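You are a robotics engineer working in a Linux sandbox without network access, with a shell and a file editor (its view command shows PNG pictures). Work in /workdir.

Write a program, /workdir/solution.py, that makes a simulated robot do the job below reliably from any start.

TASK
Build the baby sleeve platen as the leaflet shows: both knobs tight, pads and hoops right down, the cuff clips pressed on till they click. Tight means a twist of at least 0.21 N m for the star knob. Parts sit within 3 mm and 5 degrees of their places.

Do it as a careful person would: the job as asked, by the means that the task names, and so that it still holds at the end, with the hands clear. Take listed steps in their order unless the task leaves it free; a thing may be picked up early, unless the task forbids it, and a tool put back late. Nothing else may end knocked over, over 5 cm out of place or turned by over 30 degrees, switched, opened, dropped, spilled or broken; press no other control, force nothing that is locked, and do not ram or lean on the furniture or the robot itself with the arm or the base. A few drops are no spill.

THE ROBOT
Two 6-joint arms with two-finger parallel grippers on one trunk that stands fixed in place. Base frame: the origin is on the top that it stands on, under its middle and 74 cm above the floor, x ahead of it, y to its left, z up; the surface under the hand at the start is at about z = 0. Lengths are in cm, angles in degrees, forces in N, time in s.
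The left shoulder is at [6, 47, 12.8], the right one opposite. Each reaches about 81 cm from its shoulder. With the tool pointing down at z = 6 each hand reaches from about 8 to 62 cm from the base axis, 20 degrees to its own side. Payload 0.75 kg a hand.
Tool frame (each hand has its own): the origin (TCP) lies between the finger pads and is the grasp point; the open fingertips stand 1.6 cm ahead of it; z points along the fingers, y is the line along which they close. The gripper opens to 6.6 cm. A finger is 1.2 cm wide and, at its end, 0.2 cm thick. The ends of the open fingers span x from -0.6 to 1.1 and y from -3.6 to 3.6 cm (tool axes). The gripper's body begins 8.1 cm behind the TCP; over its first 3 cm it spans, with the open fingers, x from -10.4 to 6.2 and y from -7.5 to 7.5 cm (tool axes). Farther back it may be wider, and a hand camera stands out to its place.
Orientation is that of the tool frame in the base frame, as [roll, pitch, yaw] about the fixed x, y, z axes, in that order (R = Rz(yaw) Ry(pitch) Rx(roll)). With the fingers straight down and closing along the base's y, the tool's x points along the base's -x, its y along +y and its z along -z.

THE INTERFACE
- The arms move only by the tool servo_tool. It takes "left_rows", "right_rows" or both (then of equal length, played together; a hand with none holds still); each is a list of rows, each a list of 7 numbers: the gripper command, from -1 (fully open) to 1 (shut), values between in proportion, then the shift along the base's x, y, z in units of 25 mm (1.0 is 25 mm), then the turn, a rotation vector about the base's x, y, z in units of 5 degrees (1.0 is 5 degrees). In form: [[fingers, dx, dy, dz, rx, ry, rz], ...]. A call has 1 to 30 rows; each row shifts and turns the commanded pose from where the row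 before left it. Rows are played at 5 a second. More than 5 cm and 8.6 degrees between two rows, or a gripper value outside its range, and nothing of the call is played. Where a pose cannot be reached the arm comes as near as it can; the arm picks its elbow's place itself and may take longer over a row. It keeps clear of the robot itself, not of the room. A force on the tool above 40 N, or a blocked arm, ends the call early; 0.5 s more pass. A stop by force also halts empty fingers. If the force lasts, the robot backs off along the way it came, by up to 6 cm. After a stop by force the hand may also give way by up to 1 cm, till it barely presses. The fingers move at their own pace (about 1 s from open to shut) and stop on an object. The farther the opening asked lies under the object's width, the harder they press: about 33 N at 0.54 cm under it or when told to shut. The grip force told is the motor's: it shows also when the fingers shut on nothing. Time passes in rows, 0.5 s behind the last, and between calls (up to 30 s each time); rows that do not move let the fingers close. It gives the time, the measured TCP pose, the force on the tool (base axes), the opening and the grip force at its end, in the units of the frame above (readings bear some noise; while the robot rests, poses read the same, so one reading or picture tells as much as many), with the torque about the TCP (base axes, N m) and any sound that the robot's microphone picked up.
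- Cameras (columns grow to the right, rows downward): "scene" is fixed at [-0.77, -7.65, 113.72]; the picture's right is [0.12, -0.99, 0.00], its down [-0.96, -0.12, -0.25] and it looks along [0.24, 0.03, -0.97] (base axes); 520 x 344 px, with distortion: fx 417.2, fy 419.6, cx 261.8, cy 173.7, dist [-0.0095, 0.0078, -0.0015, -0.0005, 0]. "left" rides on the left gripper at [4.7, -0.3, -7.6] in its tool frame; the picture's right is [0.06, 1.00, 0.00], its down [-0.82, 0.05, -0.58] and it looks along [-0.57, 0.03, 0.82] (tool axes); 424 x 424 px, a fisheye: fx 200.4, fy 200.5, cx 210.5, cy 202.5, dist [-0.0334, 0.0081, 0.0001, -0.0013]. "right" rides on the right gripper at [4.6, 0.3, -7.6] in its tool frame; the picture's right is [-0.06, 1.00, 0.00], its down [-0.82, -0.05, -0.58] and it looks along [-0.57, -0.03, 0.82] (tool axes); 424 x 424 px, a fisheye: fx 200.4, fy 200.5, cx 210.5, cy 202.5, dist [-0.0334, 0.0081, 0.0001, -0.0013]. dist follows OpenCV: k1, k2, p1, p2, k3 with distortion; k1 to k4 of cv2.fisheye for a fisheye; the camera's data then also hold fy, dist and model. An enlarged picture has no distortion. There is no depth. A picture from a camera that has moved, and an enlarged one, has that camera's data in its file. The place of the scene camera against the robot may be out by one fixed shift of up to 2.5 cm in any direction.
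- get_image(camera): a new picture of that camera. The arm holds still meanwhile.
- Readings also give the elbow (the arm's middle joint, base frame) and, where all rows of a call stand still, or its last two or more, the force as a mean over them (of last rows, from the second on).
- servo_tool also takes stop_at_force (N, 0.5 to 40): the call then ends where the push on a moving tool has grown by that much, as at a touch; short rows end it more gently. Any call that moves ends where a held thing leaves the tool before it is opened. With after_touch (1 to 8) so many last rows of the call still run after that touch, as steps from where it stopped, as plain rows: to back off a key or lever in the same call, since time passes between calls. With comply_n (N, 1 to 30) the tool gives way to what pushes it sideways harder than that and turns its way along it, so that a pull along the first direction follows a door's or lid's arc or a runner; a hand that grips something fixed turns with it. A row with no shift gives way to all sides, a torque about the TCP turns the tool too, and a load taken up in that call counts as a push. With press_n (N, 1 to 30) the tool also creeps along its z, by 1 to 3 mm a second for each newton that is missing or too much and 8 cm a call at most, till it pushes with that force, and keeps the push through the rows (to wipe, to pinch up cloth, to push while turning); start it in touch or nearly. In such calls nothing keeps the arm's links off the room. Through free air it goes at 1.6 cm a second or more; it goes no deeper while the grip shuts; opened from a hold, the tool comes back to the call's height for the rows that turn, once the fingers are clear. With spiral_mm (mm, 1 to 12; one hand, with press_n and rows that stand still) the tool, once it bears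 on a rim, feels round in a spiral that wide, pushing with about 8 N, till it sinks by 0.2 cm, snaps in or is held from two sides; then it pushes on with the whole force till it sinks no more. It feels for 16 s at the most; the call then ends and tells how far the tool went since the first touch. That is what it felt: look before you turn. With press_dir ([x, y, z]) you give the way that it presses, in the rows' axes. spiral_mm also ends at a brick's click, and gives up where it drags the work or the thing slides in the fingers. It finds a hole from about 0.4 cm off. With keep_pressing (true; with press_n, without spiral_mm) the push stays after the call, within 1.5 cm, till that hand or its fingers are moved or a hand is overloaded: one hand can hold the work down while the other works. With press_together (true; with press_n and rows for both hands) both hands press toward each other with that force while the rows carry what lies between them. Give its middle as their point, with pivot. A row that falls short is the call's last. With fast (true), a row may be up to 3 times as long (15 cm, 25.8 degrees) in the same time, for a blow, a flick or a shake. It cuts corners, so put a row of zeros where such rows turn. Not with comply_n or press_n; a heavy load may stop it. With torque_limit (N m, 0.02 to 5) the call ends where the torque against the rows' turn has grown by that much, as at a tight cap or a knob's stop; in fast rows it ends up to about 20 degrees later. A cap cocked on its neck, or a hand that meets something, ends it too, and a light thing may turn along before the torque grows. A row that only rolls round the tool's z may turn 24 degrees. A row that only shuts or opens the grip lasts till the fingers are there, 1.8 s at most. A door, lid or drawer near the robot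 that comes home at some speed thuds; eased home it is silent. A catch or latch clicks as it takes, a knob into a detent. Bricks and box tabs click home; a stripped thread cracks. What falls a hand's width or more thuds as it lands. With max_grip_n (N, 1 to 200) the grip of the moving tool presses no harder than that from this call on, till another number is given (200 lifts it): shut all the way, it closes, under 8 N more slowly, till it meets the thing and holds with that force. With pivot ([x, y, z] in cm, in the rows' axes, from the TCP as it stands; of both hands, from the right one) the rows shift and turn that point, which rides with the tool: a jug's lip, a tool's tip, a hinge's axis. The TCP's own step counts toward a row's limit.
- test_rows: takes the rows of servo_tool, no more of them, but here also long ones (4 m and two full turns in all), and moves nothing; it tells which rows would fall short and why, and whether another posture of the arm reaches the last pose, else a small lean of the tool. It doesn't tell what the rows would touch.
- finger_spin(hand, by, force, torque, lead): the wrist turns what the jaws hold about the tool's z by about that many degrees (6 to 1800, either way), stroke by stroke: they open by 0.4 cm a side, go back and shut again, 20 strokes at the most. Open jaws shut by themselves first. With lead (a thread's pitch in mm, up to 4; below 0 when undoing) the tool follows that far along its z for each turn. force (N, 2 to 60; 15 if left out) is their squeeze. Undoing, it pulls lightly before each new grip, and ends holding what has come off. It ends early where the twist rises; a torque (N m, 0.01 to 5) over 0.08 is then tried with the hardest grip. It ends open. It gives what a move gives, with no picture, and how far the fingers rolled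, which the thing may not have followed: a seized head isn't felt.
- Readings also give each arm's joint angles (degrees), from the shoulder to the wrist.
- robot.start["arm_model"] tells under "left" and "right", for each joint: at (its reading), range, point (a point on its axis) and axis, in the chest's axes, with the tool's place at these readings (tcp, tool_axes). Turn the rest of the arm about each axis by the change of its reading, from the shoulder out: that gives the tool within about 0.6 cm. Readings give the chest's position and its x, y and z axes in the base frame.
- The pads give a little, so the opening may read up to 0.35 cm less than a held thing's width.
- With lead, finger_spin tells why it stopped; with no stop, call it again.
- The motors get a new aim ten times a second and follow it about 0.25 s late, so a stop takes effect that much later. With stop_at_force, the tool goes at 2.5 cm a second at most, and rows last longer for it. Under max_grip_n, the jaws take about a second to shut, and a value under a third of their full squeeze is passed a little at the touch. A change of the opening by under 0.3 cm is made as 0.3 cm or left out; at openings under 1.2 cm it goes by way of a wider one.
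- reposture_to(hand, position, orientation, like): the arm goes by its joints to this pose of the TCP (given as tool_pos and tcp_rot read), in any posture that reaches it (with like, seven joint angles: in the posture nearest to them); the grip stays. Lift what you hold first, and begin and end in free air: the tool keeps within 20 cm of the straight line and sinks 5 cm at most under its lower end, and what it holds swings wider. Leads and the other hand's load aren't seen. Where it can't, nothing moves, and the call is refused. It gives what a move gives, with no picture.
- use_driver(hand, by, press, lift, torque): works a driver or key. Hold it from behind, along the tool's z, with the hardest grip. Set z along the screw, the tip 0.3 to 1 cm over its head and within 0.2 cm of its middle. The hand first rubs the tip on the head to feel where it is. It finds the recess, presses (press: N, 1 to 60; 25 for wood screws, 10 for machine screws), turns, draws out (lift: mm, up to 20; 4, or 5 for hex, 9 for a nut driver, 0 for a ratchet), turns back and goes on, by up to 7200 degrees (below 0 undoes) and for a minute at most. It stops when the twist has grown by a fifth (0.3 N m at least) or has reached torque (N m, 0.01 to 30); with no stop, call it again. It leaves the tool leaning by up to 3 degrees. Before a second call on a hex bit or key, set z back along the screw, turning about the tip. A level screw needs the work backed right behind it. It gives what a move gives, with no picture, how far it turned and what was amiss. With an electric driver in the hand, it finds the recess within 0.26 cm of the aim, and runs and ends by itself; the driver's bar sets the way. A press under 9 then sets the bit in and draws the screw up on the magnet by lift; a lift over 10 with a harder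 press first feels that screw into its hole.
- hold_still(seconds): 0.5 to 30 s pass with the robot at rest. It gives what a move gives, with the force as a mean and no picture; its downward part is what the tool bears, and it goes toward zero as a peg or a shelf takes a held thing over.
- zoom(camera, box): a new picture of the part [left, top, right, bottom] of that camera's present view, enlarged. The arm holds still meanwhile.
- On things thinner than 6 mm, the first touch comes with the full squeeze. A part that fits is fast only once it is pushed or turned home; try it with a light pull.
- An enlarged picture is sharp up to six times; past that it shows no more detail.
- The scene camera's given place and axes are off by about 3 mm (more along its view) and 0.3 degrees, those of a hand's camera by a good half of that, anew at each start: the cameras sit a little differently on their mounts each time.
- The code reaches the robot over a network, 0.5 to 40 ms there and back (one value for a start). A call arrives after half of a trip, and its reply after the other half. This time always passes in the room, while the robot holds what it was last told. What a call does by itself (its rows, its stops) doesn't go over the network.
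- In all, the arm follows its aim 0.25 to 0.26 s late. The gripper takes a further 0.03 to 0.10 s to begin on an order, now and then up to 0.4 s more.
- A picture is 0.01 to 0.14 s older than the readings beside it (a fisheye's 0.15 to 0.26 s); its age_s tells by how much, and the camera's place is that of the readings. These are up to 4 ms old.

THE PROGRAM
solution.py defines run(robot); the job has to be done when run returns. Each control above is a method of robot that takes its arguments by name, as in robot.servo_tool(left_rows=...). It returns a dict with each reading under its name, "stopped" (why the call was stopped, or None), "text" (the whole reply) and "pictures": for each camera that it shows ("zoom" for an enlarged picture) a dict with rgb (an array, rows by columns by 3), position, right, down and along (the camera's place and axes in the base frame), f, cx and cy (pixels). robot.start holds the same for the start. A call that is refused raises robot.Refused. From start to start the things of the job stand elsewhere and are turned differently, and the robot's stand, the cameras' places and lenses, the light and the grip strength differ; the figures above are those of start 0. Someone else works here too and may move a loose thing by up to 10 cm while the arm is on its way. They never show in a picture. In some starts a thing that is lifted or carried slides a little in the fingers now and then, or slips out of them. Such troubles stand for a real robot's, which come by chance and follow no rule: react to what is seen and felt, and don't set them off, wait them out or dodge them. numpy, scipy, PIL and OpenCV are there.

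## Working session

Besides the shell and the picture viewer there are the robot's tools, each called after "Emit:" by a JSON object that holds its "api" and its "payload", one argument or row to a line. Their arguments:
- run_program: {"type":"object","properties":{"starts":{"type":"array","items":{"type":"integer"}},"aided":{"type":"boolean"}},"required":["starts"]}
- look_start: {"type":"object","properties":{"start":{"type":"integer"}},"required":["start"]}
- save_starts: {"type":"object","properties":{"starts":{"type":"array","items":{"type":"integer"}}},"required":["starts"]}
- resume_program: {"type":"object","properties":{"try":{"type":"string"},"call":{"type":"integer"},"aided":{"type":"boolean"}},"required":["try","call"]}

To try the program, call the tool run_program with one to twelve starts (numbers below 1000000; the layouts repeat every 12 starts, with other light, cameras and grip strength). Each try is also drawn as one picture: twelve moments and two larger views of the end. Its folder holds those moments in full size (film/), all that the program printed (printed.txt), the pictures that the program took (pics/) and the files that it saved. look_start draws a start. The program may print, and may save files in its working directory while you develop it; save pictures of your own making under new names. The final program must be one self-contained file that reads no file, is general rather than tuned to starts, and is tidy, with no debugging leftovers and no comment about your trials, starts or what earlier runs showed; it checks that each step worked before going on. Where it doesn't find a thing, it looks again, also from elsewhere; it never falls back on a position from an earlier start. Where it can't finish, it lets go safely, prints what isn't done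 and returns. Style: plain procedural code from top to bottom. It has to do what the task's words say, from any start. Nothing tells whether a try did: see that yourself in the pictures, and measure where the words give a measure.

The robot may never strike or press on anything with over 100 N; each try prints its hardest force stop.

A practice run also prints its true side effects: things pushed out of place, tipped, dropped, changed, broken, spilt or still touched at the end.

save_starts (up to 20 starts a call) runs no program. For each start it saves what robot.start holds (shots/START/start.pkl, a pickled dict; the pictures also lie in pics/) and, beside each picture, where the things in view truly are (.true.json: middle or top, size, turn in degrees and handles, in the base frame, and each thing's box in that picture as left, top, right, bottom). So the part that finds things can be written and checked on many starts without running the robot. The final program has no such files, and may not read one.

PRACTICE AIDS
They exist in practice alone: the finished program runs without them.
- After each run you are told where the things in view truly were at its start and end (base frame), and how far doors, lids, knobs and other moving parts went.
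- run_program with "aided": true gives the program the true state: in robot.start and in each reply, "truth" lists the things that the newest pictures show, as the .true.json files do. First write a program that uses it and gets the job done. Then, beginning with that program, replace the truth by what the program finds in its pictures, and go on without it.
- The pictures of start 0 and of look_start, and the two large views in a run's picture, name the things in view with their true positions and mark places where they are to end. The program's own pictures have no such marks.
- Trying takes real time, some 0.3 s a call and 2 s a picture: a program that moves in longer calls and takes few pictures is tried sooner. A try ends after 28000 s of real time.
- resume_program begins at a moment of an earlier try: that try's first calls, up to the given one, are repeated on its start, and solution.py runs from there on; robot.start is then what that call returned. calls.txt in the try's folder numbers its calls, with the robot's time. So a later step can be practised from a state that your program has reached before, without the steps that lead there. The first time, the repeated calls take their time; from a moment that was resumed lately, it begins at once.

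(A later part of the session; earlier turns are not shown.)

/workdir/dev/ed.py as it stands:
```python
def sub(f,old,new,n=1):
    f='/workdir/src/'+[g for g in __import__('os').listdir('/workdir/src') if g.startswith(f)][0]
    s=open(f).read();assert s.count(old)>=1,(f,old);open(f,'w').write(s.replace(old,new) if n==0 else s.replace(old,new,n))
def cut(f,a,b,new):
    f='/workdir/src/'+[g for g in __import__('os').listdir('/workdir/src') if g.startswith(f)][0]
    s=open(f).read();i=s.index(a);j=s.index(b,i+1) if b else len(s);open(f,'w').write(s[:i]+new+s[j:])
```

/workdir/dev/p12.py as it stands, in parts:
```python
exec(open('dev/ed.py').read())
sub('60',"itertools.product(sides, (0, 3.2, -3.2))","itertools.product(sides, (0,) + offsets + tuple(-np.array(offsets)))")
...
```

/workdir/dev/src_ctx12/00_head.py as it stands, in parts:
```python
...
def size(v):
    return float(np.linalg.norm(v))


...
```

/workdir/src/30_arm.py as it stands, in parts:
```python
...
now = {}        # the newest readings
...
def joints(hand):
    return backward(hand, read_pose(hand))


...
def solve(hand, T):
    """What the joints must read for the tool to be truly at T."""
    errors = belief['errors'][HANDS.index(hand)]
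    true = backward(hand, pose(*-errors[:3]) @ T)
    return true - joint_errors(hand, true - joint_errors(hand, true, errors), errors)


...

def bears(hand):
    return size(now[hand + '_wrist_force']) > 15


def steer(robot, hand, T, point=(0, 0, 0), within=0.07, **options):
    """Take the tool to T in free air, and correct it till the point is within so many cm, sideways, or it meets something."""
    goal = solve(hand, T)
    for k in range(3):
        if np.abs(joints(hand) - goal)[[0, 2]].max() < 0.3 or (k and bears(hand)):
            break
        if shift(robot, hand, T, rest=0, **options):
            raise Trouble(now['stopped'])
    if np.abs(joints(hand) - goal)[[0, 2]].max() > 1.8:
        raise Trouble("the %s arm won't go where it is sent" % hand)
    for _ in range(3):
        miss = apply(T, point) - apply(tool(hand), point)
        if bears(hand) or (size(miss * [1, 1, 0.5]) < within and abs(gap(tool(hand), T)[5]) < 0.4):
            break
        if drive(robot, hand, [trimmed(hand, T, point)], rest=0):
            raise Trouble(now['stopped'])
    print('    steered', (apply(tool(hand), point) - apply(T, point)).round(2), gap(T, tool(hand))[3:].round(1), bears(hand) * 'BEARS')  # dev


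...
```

```bash
cd /workdir; python3 - <<'E'
exec(open('dev/ed.py').read())
sub('30','''def bears(hand):
    return size(now[hand + '_wrist_force']) > 15


def steer(robot, hand, T, point=(0, 0, 0), within=0.07, **options):
    """Take the tool to T in free air, and correct it till the point is within so many cm, sideways, or it meets something."""
    goal = solve(hand, T)
    for k in range(3):
        if np.abs(joints(hand) - goal)[[0, 2]].max() < 0.3 or (k and bears(hand)):
''','''def steer(robot, hand, T, point=(0, 0, 0), within=0.07, **options):
    """Take the tool to T in free air, and correct it till the point is within so many cm or the tool meets something."""
    goal, before = solve(hand, T), np.array(now[hand + '_wrist_force'])

    def touching():
        return size(now[hand + '_wrist_force'] - before) > 15
    for _ in range(3):
        if touching() or np.abs(joints(hand) - goal)[[0, 2]].max() < 0.3:
''')
sub('30',"if bears(hand) or (size","if touching() or (size")
sub('30',"bears(hand) * 'BEARS'","touching() * 'BEARS'")
E
grep -n '.\{121,\}' src/*.py | grep -v '# dev$' | sed 's/^src\///'
```

```text
10_shapes.py:133:STEM = np.array([placed(block(-0.72, 0.72, -0.3, 0.3, 0, 1.0), pose(yaw=yaw)) for yaw in (0, 45, 90, 135)])     # a knob's, of brass
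10_shapes.py:153:                             circle(1.7, 0, RISER, 0.37)], [(-9.5, 9.5, -1.4, 1.4, 0, RISER)], rests=[ON_SIDE], sheen=0.27),
10_shapes.py:161:                  rests=[*[pose(1.4, 0, 1.25, pitch=-81.5) @ pose(yaw=spin) for spin in (0, 24, 48)], pose(z=2.3, roll=180)], symmetry=5,
10_shapes.py:168:                               *[line((x, 0, 0), (x, 9.65, 26.5), SHEET, (x / 21, 0, 0), FACE, 1.0) for x in (21, -21)]],
20_vision.py:77:        return np.maximum(neutral * np.maximum(ramp(rgb[..., 1], 105, 80), 0.6 * ramp(rgb[..., 1], 200, 160)), ramp(rgb.max(-1), 65, 50))
20_vision.py:223:    rest = max((S for rest in SHAPES[kind]['rests'] for S in alike(kind, rest)), key=lambda R: round(R[2, :3] @ T[2, :3], 6))
20_vision.py:264:    return np.mean(seen & ~hidden(pic['position'], points, np.concatenate([pic['robot'], placed(blockers, pose(), -0.1)])))
20_vision.py:274:        plane = centre + lattice((-reach, reach, -reach, reach, 0, 0), reach / 24) @ [across, np.cross(along, across), along]
20_vision.py:279:            counts = ~hidden(pic['position'], plane, pic['robot']) & (inside | ~hidden(pic['position'], beyond, blockers))
20_vision.py:314:    turns = [pose(yaw=yaw) @ rest for rest in distinct_rests(kind) for yaw in np.arange(0, 360 / shape['symmetry'], step)]
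20_vision.py:317:        score = np.prod([cv2.filter2D(m, -1, w, borderType=cv2.BORDER_REPLICATE) for m, w in zip(maps, stencil(kind, T))], 0)
20_vision.py:348:        tries = [fit_pose(near, [(kind, pose())], S, doubt, taken, (1.2, 0.6, 0.3, 0.15, 0.1)) for S in variants(kind, T)]
20_vision.py:353:        if share > (0.5 if kind == 'leaflet' or cover > 0.8 else 0.65) and number > 20 and shown > 0.6 and not overlap(kind, T, taken):
30_arm.py:267:    """Take the tool to T in free air, and correct it till the point is within so many cm or the tool meets something."""
40_world.py:26:    return [part for part in parts if part['pose'] is not None and not carried(part) and all(part is not p for p in but)]
40_world.py:40:    return support_of(part['kind'], part['seat']) if part['seat'] is not None and RULES[part['kind']]['on'] == 'bed' else part
40_world.py:53:        part['pose'] = None if T is None else seat_pose(part['kind'], part['seat']) @ pose(*pivot, part['sway']) @ pose(*-pivot)
40_world.py:123:    for box in ((-2.5, 2.5, -7.5, 7.5, -11, -7.6), (5.9, 5.9, -1.2, 1.2, -9.6, -7.4), (-10.7, -5, -2.5, 2.5, -10.3, -10.3),
40_world.py:137:    on_tool, as_read = (np.einsum('nij,pj->npi', S[:, :3, :3], balls[:, :3]) + S[:, None, :3, 3] for S in (T, forward(hand, q)))
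40_world.py:143:    off_foot = np.maximum(np.linalg.norm(as_read[..., :2] - arms[hand]['shoulder'][:2], axis=2) - FOOT[0], as_read[..., 2] - FOOT[1])
50_look.py:8:         *[pose(0.36, 0, 1.2, pitch=way * pitch) @ pose(-0.36, 0, -1.2) for pitch in (7, 14, 22, 30, 40, 50) for way in (1, -1)]]
50_look.py:130:            if in_view(pic, uv).all() and not hidden(pic['position'], points, np.concatenate([pic['robot'], blockers])).any():
50_look.py:132:                holes[end] += min(np.linalg.norm(hole - top.mean(0), axis=1).mean() / (size(top.mean(0)) + 10), 0.4) - 0.15
50_look.py:150:    fits = [fit_pose(pics, [(kind, pose())], expected @ S, doubt, blockers, (0.9, 0.5, 0.25, 0.12, 0.07)) for S in starts]
50_look.py:181:    if share < 0.55 or (afresh and kind in COVERED and part['seat'] is None and coverage(pics, kind, T, blockers) < COVERED[kind]):
50_look.py:317:    """The ways in which a part may be turned when it lies on something or leans against it, in groups that look alike."""
50_look.py:322:    tilts += [pose(pitch=way * angle, roll=side) for angle in (7, 14, 21, 28) for way in (1, -1) for side in (-20, 0, 20)]
50_look.py:348:    """Look for a part on the platen or against it, in pictures from several sides.  If it is on a seat, it counts as built in."""
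50_look.py:395:        q = np.array([stance + [arms[hand]['side'] * swing, 0, 0, 0, 0, 0] for stance in STANCES[:2] for swing in (0, 15, -30, -60)])
60_plan.py:32:    holds += [hold(5.2, apply(pose(0, 0, 0.8, yaw, pitch), (0, 0, -0.3)), yaw, pitch, 1.0, builds=False) for yaw, pitch in slants]
60_plan.py:36:            holds.append(hold(2.46, apply(pose(yaw=yaw), (-0.3 * sine, 0, 1.8 + 0.75 * sine ** 2)), yaw, pitch, 3.0, builds=False))
60_plan.py:78:                  hoop=pushes(0, 1.3, 4.9), **{kind: [way for way in HOLDS[kind] if way['builds']] for kind in ('knob', 'clip')})
60_plan.py:105:        touches = [pose(x, y, 3.7, yaw, pitch, 180) @ pose(-0.36) for yaw in range(0, 360, 30) for pitch in (0, 20, -20, 40, -40)]
60_plan.py:138:    return dict(seats=seats, on=on, entry=entry, keys=np.c_[keys, np.zeros(len(keys))], stages=stages, slack=slack, lead=(lead, 0, 0))
60_plan.py:143:    riser=seat_rule([pose(STUD_X - 8, y, PLATE) for y in ROWS], 'base', STUD_TOP - PLATE, [(8, 0), (1.7, 0)], (4.5, 3.1, 0), lead=8),
60_plan.py:144:    bed=seat_rule([pose(BED_X, y, DECK) for y in ROWS], 'base', STUD_TOP - DECK, [(BED_HOLE, 0), (5.3, 0)], (1.5, 0), lead=BED_HOLE),
60_plan.py:145:    bar=seat_rule([pose(STUD_X, 0, DECK + BED, 90)], 'base', STUD_TOP - DECK - BED, [(ROW_Y, 0), (-ROW_Y, 0)], (1.2, 0)),
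60_plan.py:146:    knob=seat_rule([pose(STUD_X, y, DECK + BED + BAR) for y in ROWS], 'base', STUD_TOP - DECK - BED - BAR, [(0, 0)], (0.55,), 0.3),
60_plan.py:147:    pad=seat_rule([pose(BED_X + POCKET_X, y, DECK + FLOOR) for y in ROWS], 'bed', RIM - FLOOR, [(6, 0), (-6, 0)], (0.05,), 0.35),
60_plan.py:148:    hoop=seat_rule([pose(BED_X + POCKET_X, y, DECK + BED) for y in ROWS], 'bed', RIM - BED + 0.3, [(7, 0), (-7, 0)], (0,)),
60_plan.py:197:        room = np.min([clearance(hand, q[good], solids, balls, table=False), clearance(hand, over[good], solids, balls) - 1,
60_plan.py:200:        costs[good] = np.where(room > 0.2, 3 * ramp(room, 1.5, 0) + 4 * ramp(free[good], 8, 0) ** 2 + stretch / 25, np.inf)
60_plan.py:223:    return hold_costs(part['kind'], part['pose'], fixed_solids(part, *beneath), solids_of(beneath))[0] + 3 * ramp(camera_side, -0.45, -0.75)
60_plan.py:232:    solids = np.concatenate([solids_of(others), solids_of([the('leaflet')] if the('leaflet')['pose'] is not None else []), trunk_solids()])
60_plan.py:233:    return hold_costs(kind, alike(kind, raised(site @ seat, RULES[kind]['stages'][-1])), solids, solids_of([support]), building=True)
60_plan.py:247:    return np.array([placed(block(-16.5, 10.75, -7.7, 7.7, -1, 8), site), placed(block(-10.75, 10.75, -7.5, 7.5, -1, 8), the('base')['pose'])])
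60_plan.py:251:    """The poses in which a part that is taken at T can be let go: upright, as it lay, or on an edge from which it falls upright."""
60_plan.py:270:    room = np.array([np.minimum(distances(hull, solids), inside_sides(hull) - 2).min(-1) for hull in hulls_at(kind, poses)])
60_plan.py:315:    for (way, ends, verdict), hand in itertools.product(zip(RAKES[kind], ends.reshape(-1, len(lengths), 4, 4), verdicts), HANDS):
60_plan.py:324:        last = pose_costs(hand, (ends[:, None] @ way['touches']).reshape(-1, 4, 4), way['gape'], solids).reshape(len(ends), -1)
60_plan.py:328:        plans.append(dict(cost=total.min() + setbacks.get((kind, hand, 'rake'), 0), part=part, hand=hand, hold='rake', rake=way,
60_plan.py:351:    """For each of an array of poses of the base, the cost of the seat that is hardest to reach, and of beds near the trunk."""
60_plan.py:402:    beneath = [p for p in resting() if in_platen(p) and (p['seat'] is None or abs(p['seat'][1, 3] - part['seat'][1, 3]) < 6)]
60_plan.py:403:    return cheapest(dict(cost=pose_costs(hand, (part['pose'] @ way['pose'])[None], way['gape'], fixed_solids(*beneath), solids_of(beneath))[0]
60_plan.py:404:                         + way['cost'] + setbacks.get((kind, hand, ('fasten', k)), 0), part=part, hand=hand, hold=('fasten', k), way=way)
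70_act.py:102:    if part['kind'] == 'riser' and part['source'] is not None and abs(now[hand + '_grip_width'] + 0.03 - way['width']) > 0.11:
70_act.py:127:        stopped = shift(robot, hand, raised(goal, max(left - step, -0.05)), 0.05 if wobble else 0.5, touch=3.5, wobble=wobble, rest=0)
70_act.py:134:    """Push straight down with the fingertips from where they bear, and ease off again.  Tells whether something clicked."""
70_act.py:149:    """Set what the hand holds down on the table.  A part that has tipped in the fingers tips back as it meets the top."""
70_act.py:178:    """The tool pose beside near, and away from the tried ones, from which the camera tells most about the seat's guides."""
70_act.py:180:    shape, T, solids = SHAPES[support['kind']], seat_pose(kind, seat), placed(solids_of(resting(support)), pose(), GRAZE)
70_act.py:188:        blockers = np.concatenate([pic['robot'], solids, load_solids(hand, P), placed(shape['solids'], support['pose'], -0.03)])
70_act.py:193:            variance += np.trace(np.linalg.inv(np.linalg.inv(spread(0.3, 0.3, 0.2, 0.5, 0.5, 1.5)) + rows.T @ rows / 3)[:2, :2])
70_act.py:201:    """A seat's pose as these parts of the platen show it in the pictures, and its covariance; as expected if they don't."""
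70_act.py:202:    blockers = np.concatenate([placed(solids_of(resting(*some)), expected @ inv(known), GRAZE), load_solids(hand, tool(hand))])
70_act.py:211:    """A seat's pose in a view that shows the platen, and its covariance: by the whole platen, then by the seat's guides."""
70_act.py:216:    return fit_seat(hand, view['pics'], [support_of(kind, seat)], known, seen, doubt + play, FINE if RULES[kind]['on'] == 'bed' else FINE[1:])
70_act.py:244:    """How far a part's keys lie beside their guides at most, and how high the highest is, given its pose on the seat."""
70_act.py:268:        drive(robot, hand, [trimmed(hand, raised(aim, rule['entry'] - 0.22) @ inv(part['grip']), lead)], 0.005, touch=3.5, wobble=0.22)
70_act.py:293:    """Look at a built-in part from two sides.  Tells whether it is right down; if it is off its guides, it counts as loose."""
70_act.py:304:    state, share = fit_part(pics, kind, inv(known) @ part['pose'], spread(0.3, 0.3, 0.4, 3, 3, 10), solids_of(resting(part), inv(known)))
70_act.py:320:    solids = np.concatenate([solids_of([p for p in resting() if p['seat'] is None and p['kind'] != 'base']), trunk_solids()])
80_job.py:66:            put_down(robot, hand, places[np.argmin(costs + np.linalg.norm(poses[:, :3, 3] - tool(hand)[:3, 3], axis=1) / 8)])
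```

```bash
cd /workdir; cat build.sh; wc -l src/*.py; grep -n '.\{121,\}' src/*.py | grep -v '# dev$' | wc -l; cat dev/ed.py
```

```text
#!/bin/bash
# build.sh devfile : dev build;  build.sh : final build
cd /workdir
if [ -n "$1" ]; then cat src/[0-9]*.py dev/hook.py "$@" > solution.py; else cat src/[0-9]*.py | grep -v '# dev$' > solution.py; fi
python3 -m py_compile solution.py && python3 -m pyflakes solution.py 2>/dev/null; wc -l solution.py
    81 src/00_head.py
   180 src/10_shapes.py
   359 src/20_vision.py
   297 src/30_arm.py
   204 src/40_world.py
   466 src/50_look.py
   427 src/60_plan.py
   416 src/70_act.py
   141 src/80_job.py
  2571 total
73
def sub(f,old,new,n=1):
    f='/workdir/src/'+[g for g in __import__('os').listdir('/workdir/src') if g.startswith(f)][0]
    s=open(f).read();assert s.count(old)>=1,(f,old);open(f,'w').write(s.replace(old,new) if n==0 else s.replace(old,new,n))
def cut(f,a,b,new):
    f='/workdir/src/'+[g for g in __import__('os').listdir('/workdir/src') if g.startswith(f)][0]
    s=open(f).read();i=s.index(a);j=s.index(b,i+1) if b else len(s);open(f,'w').write(s[:i]+new+s[j:])
```

```bash
cd /workdir; cat src/00_head.py src/10_shapes.py
```

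```text
"""Build the baby sleeve platen.

The scene camera finds the parts; the hand cameras then measure every part, and the
place it goes to, by fitting its known edges.  Lengths are in cm, angles in degrees.
A pose is a 4 x 4 matrix; a part's own frame has its origin in the middle of its
underside, and x along its length.
"""
import functools
import itertools

import cv2
import numpy as np
from scipy.ndimage import gaussian_filter1d
from scipy.spatial.transform import Rotation


# ---------------------------------------------------------------- poses

def unit(v):
    return v / (np.linalg.norm(v, axis=-1, keepdims=True) + 1e-12)


def turn(vector):
    """Rotation matrix of a rotation vector in degrees."""
    return cv2.Rodrigues(np.radians(np.asarray(vector, float)))[0]


def pose(x=0.0, y=0.0, z=0.0, yaw=0.0, pitch=0.0, roll=0.0):
    T = np.eye(4)
    T[:3, :3] = turn([0, 0, yaw]) @ turn([0, pitch, 0]) @ turn([roll, 0, 0])
    T[:3, 3] = x, y, z
    return T


def inv(T):
    S = np.eye(4)
    S[:3, :3] = T[:3, :3].T
    S[:3, 3] = -S[:3, :3] @ T[:3, 3]
    return S


def apply(T, points):
    return np.asarray(points, float) @ T[:3, :3].T + T[:3, 3]


def moved(T, step):
    """T shifted by step[:3] and turned about its own origin by step[3:] (base axes)."""
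    S = T.copy()
    S[:3, :3] = turn(step[3:6]) @ T[:3, :3]
    S[:3, 3] += step[:3]
    return S


def raised(T, height):
    return moved(T, np.array([0, 0, height, 0, 0, 0.0]))


def gap(T, S):
    """The step that takes T to S."""
    angle = Rotation.from_matrix(S[:3, :3] @ T[:3, :3].T).as_rotvec(degrees=True)
    return np.r_[S[:3, 3] - T[:3, 3], angle]


def heading(T):
    return np.degrees(np.arctan2(T[1, 0], T[0, 0]))


def lean(T):
    return np.degrees(np.arccos(np.clip(T[2, 2], -1, 1)))


def size(v):
    return float(np.linalg.norm(v))


def spread(*deviations, axes=np.eye(4)):
    """Covariance of a step with these deviations along and about the axes of a pose."""
    scaled = np.kron(np.eye(2), axes[:3, :3]) * deviations
    return scaled @ scaled.T


# ---------------------------------------------------------------- shapes
# An edge point is a row: place, tangent, the normals of its two faces, and its sort.
# OUTLINE points count only where the part ends against what lies behind it, FACE
# points whenever their first face is seen.  POST and DETAIL are the same two without
# a telling colour.

OUTLINE, FACE, POST, DETAIL = 0, 1, 2, 3
UP, DOWN = (0, 0, 1), (0, 0, -1)


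def line(a, b, face, other, sort, step=0.3):
    a, b = np.array(a, float), np.array(b, float)
    n = max(1, round(size(b - a) / step))
    along = (np.arange(n)[:, None] + 0.5) / n
    return np.hstack([a + (b - a) * along, np.tile([*unit(b - a), *face, *other, sort], (n, 1))])


def loop(corners, z, sort, face=UP, step=0.3, bevel=0.0):
    """Level edges through the corners, with the material on their left; bevel leans their first face outward."""
    edges = []
    for a, b in zip(corners, np.roll(corners, -1, 0)):
        side = unit(np.array([b[1] - a[1], a[0] - b[0], 0]))
        edges.append(line((*a, z), (*b, z), unit(face + bevel * side), side, sort, step))
    return np.vstack(edges)


def oblong(x0, x1, half, radius=0.0, radius_low=None):
    """Corners of a rounded rectangle, anticlockwise."""
    low = radius if radius_low is None else radius_low
    corners = []
    for k, (x, y, r) in enumerate([(x1, half, radius), (x0, half, low), (x0, -half, low), (x1, -half, radius)]):
        middle = np.array([x - r * (1 if k in (0, 3) else -1), y - r * np.sign(y)])
        for a in np.radians(90 * k + np.linspace(0, 90, 5 if r else 1)):
            corners.append(middle + r * np.array([np.cos(a), np.sin(a)]))
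    return np.array(corners)


def ring(x, y, radius, n=14):
    a = np.arange(n) * 2 * np.pi / n
    return np.c_[x + radius * np.cos(a), y + radius * np.sin(a)]


def circle(x, y, z, radius, sort=DETAIL, face=UP, n=14):
    return loop(ring(x, y, radius / np.cos(np.pi / n), n), z, sort, face, step=9)


def uprights(corners, z0, z1, sort=OUTLINE, step=0.3):
    sides = np.roll(corners, -1, 0) - corners
    normals = unit(np.c_[sides[:, 1], -sides[:, 0], np.zeros(len(sides))])
    return np.vstack([line((*c, z0), (*c, z1), n, m, sort, step)
                      for c, n, m in zip(corners, normals, np.roll(normals, 1, 0))])


def prism(corners, z0, z1):
    return np.vstack([loop(corners, z1, OUTLINE), loop(corners, z0, OUTLINE, DOWN), uprights(corners, z0, z1)])


def block(x0, x1, y0, y1, z0, z1):
    """A convex solid as rows (normal, offset): inside is normal . p <= offset."""
    return np.c_[np.vstack([np.eye(3), -np.eye(3)]), [x1, y1, z1, -x0, -y0, -z0]]


def placed(solids, T, margin=0.0):
    normals = solids[..., :3] @ T[:3, :3].T
    return np.concatenate([normals, (solids[..., 3] + normals @ T[:3, 3] + margin)[..., None]], -1)


def distances(points, solids):
    """For each point, about how far it is from the nearest solid; negative inside one."""
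    planes = np.reshape(solids, (-1, 4)).astype(np.float32)
    flat = np.reshape(points, (-1, 3)).astype(np.float32)
    beyond = (planes[:, :3] @ flat.T - planes[:, 3:]).reshape(-1, 6, len(flat))
    return beyond.max(1).min(0, initial=99).reshape(np.shape(points)[:-1])


def lattice(box, step):
    """Points that fill a box, its corners among them."""
    axes = [np.linspace(a, b, int(np.ceil((b - a) / step)) + 1) for a, b in np.reshape(box, (3, 2))]
    return np.array(list(itertools.product(*axes)))


def shape(colour, edges, boxes, rests=(), symmetry=1, solids=None, sheen=0.0):
    """A kind of part: its edges, the boxes that fill it, and the poses in which it can lie.

    A face that is seen more aslant than sheen (a cosine) mirrors the table, and its edges can't be trusted."""
    return dict(colour=colour, edges=np.vstack(edges), boxes=np.array(boxes, float), symmetry=symmetry, sheen=sheen,
                solids=np.array(solids or [block(*box) for box in boxes]), rests=[pose(), *rests],
                hull=np.vstack([lattice(box, 2.7) for box in boxes]))


def star(radius):
    a = np.arange(40) * np.pi / 20
    return (radius + 0.1 * np.cos(5 * a))[:, None] * np.c_[np.cos(a), np.sin(a)]


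def finger_corner(side, across, outer, back, opening):
    """A point on one of a finger's four long edges, so far back from its tip (tool frame)."""
    x = 0.855 + 0.236 * back if across > 0 else -0.132 - 0.254 * back
    y = 0.176 + 0.305 * back if outer > 0 else 0.044 * back
    return np.array([x, side * (opening / 2 + y), TIP - back])


def finger_edges(side):
    """Outline edges of the end of an open finger."""
    def at(across, outer, back):
        return finger_corner(side, across, outer, back, OPEN)
    flank = {1: unit(np.array([1, 0, 0.236])), -1: unit(np.array([-1, 0, 0.254]))}
    face = {1: unit(np.array([0, side, 0.305])), -1: unit(np.array([0, -side, -0.044]))}
    return np.vstack([*[line(at(a, b, 0), at(a, b, 3), flank[a], face[b], OUTLINE, 0.2) for a in flank for b in face],
                      line(at(1, -1, 0), at(-1, -1, 0), face[-1], UP, OUTLINE, 0.13)])


def finger_solid(side, opening):
    planes = []
    for normal, corner in (((1, 0, 0.236), (1, 1)), ((-1, 0, 0.254), (-1, 1)), ((0, side, 0.305), (1, 1)),
                           ((0, -side, -0.044), (1, -1)), (UP, (1, 1))):
        normal = unit(np.array(normal, float))
        planes.append([*normal, normal @ finger_corner(side, *corner, 0, opening)])
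    return np.array(planes + [[*DOWN, 7.5]])


TIP, OPEN = 1.6, 6.6                                          # fingertips ahead of the TCP; widest opening
SHEET = (0, -0.94, 0.34)                                      # the way the leaflet faces
PLATE, RISER, BAR = 1.0, 3.0, 1.0                             # heights of parts
BED, FLOOR, RIM = 0.4, 1.2, 1.6                               # of a bed's flange, and its pocket's floor and rim
STUD_X, PIN_X, ROW_Y, STUD_TOP, PIN_TOP = 8.25, 1.95, 4.5, 6.42, 5.03
BED_HOLE, POCKET_X, PEG_X = 11.6, -4.4, 7.9                   # along a bed
ROWS = (ROW_Y, -ROW_Y)
PINS = [(x, y, top) for x, top in ((STUD_X, STUD_TOP), (PIN_X, PIN_TOP)) for y in ROWS]
BED_OUTLINE = np.vstack([[[13.1, -2.6], [13.1, 2.6], [4.31, 2.6]], oblong(-13.1, 4.3, 3.2, 0.52, 1.53), [[4.31, -2.6]]])

ON_SIDE = pose(0, 1.5, 1.4, roll=90)                          # a riser that has fallen over
STEM = np.array([placed(block(-0.72, 0.72, -0.3, 0.3, 0, 1.0), pose(yaw=yaw)) for yaw in (0, 45, 90, 135)])     # a knob's, of brass

SHAPES = {
    'base': shape('blue', [loop(oblong(-10.75, 10.75, 7.5, 1.18), PLATE, FACE),
                           *[circle(x, y, top, 0.19) for x, y, top in PINS],
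                           *[circle(PIN_X, y, PIN_TOP - 0.16, 0.3) for y in ROWS],
                           *[uprights(ring(x, y, 0.31, 16), 2.0, top - 0.2, POST) for x, y, top in PINS]],
                  [(-10.75, 10.75, -7.5, 7.5, 0, PLATE),
                   *[(x - 0.2, x + 0.2, y - 0.2, y + 0.2, PLATE, top - 0.2) for x, y, top in PINS]]),
    'bed': shape('metal', [loop(BED_OUTLINE, BED, FACE), circle(BED_HOLE, 0, BED, 0.37), circle(5.3, 0, BED, 0.37),
                           circle(PEG_X, 1.8, RIM, 0.14), circle(PEG_X, -1.8, RIM, 0.14),
                           loop(oblong(-11.87, 3.07, 1.95, 0.91), RIM, DETAIL, step=0.5),
                           loop(oblong(-11.56, 2.77, 1.665, 0.64)[::-1], RIM, DETAIL, step=0.5)],
                 [(-13.1, 4.3, -3.2, 3.2, 0, BED), (4.3, 13.1, -2.6, 2.6, 0, BED), (-11.7, 2.9, -1.9, 1.9, BED, RIM),
                  (7.75, 8.05, 1.65, 1.95, BED, RIM), (7.75, 8.05, -1.95, -1.65, BED, RIM)]),
    'hoop': shape('metal', [loop(oblong(-8.4, 8.4, 2.9, 1.9), 1.3, FACE),
                            loop(oblong(-7.62, 7.62, 2.115, 1.06)[::-1], 1.15, FACE)],
                  [(-7, 7, 2.2, 2.9, 0, 1.3), (-7, 7, -2.9, -2.2, 0, 1.3),
                   (7.7, 8.4, -1.7, 1.7, 0, 1.3), (-8.4, -7.7, -1.7, 1.7, 0, 1.3)], symmetry=2),
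    'riser': shape('black', [prism(oblong(-9.5, 9.5, 1.4), 0, RISER), circle(8.0, 0, RISER, 0.37),
                             circle(1.7, 0, RISER, 0.37)], [(-9.5, 9.5, -1.4, 1.4, 0, RISER)], rests=[ON_SIDE], sheen=0.27),
    'bar': shape('green', [loop(oblong(-6.2, 6.2, 1.19), BAR, FACE), *[circle(x, 0, BAR, 0.38) for x in ROWS]],
                 [(-6.2, 6.2, -1.2, 1.2, 0, BAR)], symmetry=2),
    'pad': shape('red', [loop(oblong(-7, 7, 1.49, 0.56), 0.9, FACE)], [(-7, 7, -1.5, 1.5, 0, 0.9)], symmetry=2),
    'knob': shape('red', [loop(star(1.225), 2.3, DETAIL), loop(star(1.395), 2.08, OUTLINE, bevel=0.8),
                          loop(star(1.395), 1.03, OUTLINE, DOWN), uprights(star(1.395), 1.03, 2.08, step=0.4),
                          circle(0, 0, 0, 0.75, POST, DOWN), circle(0, 0, 0, 0.33, face=DOWN)],
                  [(-1, 1, -1, 1, 1.0, 2.25), (-0.55, 0.55, -0.55, 0.55, 0, 1.0)],
                  rests=[*[pose(1.4, 0, 1.25, pitch=-81.5) @ pose(yaw=spin) for spin in (0, 24, 48)], pose(z=2.3, roll=180)], symmetry=5,
                  solids=[placed(block(-1.2, 1.2, -0.5, 0.5, 1.05, 2.15), pose(yaw=yaw)) for yaw in (0, 45, 90, 135)]),
    'clip': shape('yellow', [prism(oblong(-0.8, 0.8, 2.6), 0, 1.6), prism(oblong(-0.38, 0.38, 1.23), 1.6, 2.78),
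                             circle(0, 1.8, 0, 0.27, face=DOWN), circle(0, -1.8, 0, 0.27, face=DOWN)],
                  [(-0.8, 0.8, -2.6, 2.6, 0, 1.6), (-0.38, 0.38, -1.23, 1.23, 1.5, 2.78)],
                  rests=[pose(-1.2, 0, 0.8, pitch=90)], symmetry=2),
    'leaflet': shape('metal', [line((-21, 0, 0), (21, 0, 0), SHEET, (0, -0.34, -0.94), FACE, 1.0),
                               *[line((x, 0, 0), (x, 9.65, 26.5), SHEET, (x / 21, 0, 0), FACE, 1.0) for x in (21, -21)]],
                     [(-21, 21, 0, 3, -0.2, -0.1)],
                     solids=[np.vstack([block(-21, 21, 0, 20, 0, 26.5)[[0, 1, 2, 3, 5]], [*SHEET, 0]])]),
    'platen': shape('any', [circle(0, 0, 0, 1)], [(-16.4, 10.75, -7.7, 7.7, 1, 5.5)]),
    'fingers': shape('black', [finger_edges(1), finger_edges(-1)], [(0, 0.1, 0, 0.1, -40, -39)]),
}


def corners(kind):
    """The eight corners of each of a part's boxes."""
    return np.array([list(itertools.product(box[:2], box[2:4], box[4:])) for box in SHAPES[kind]['boxes']])
```

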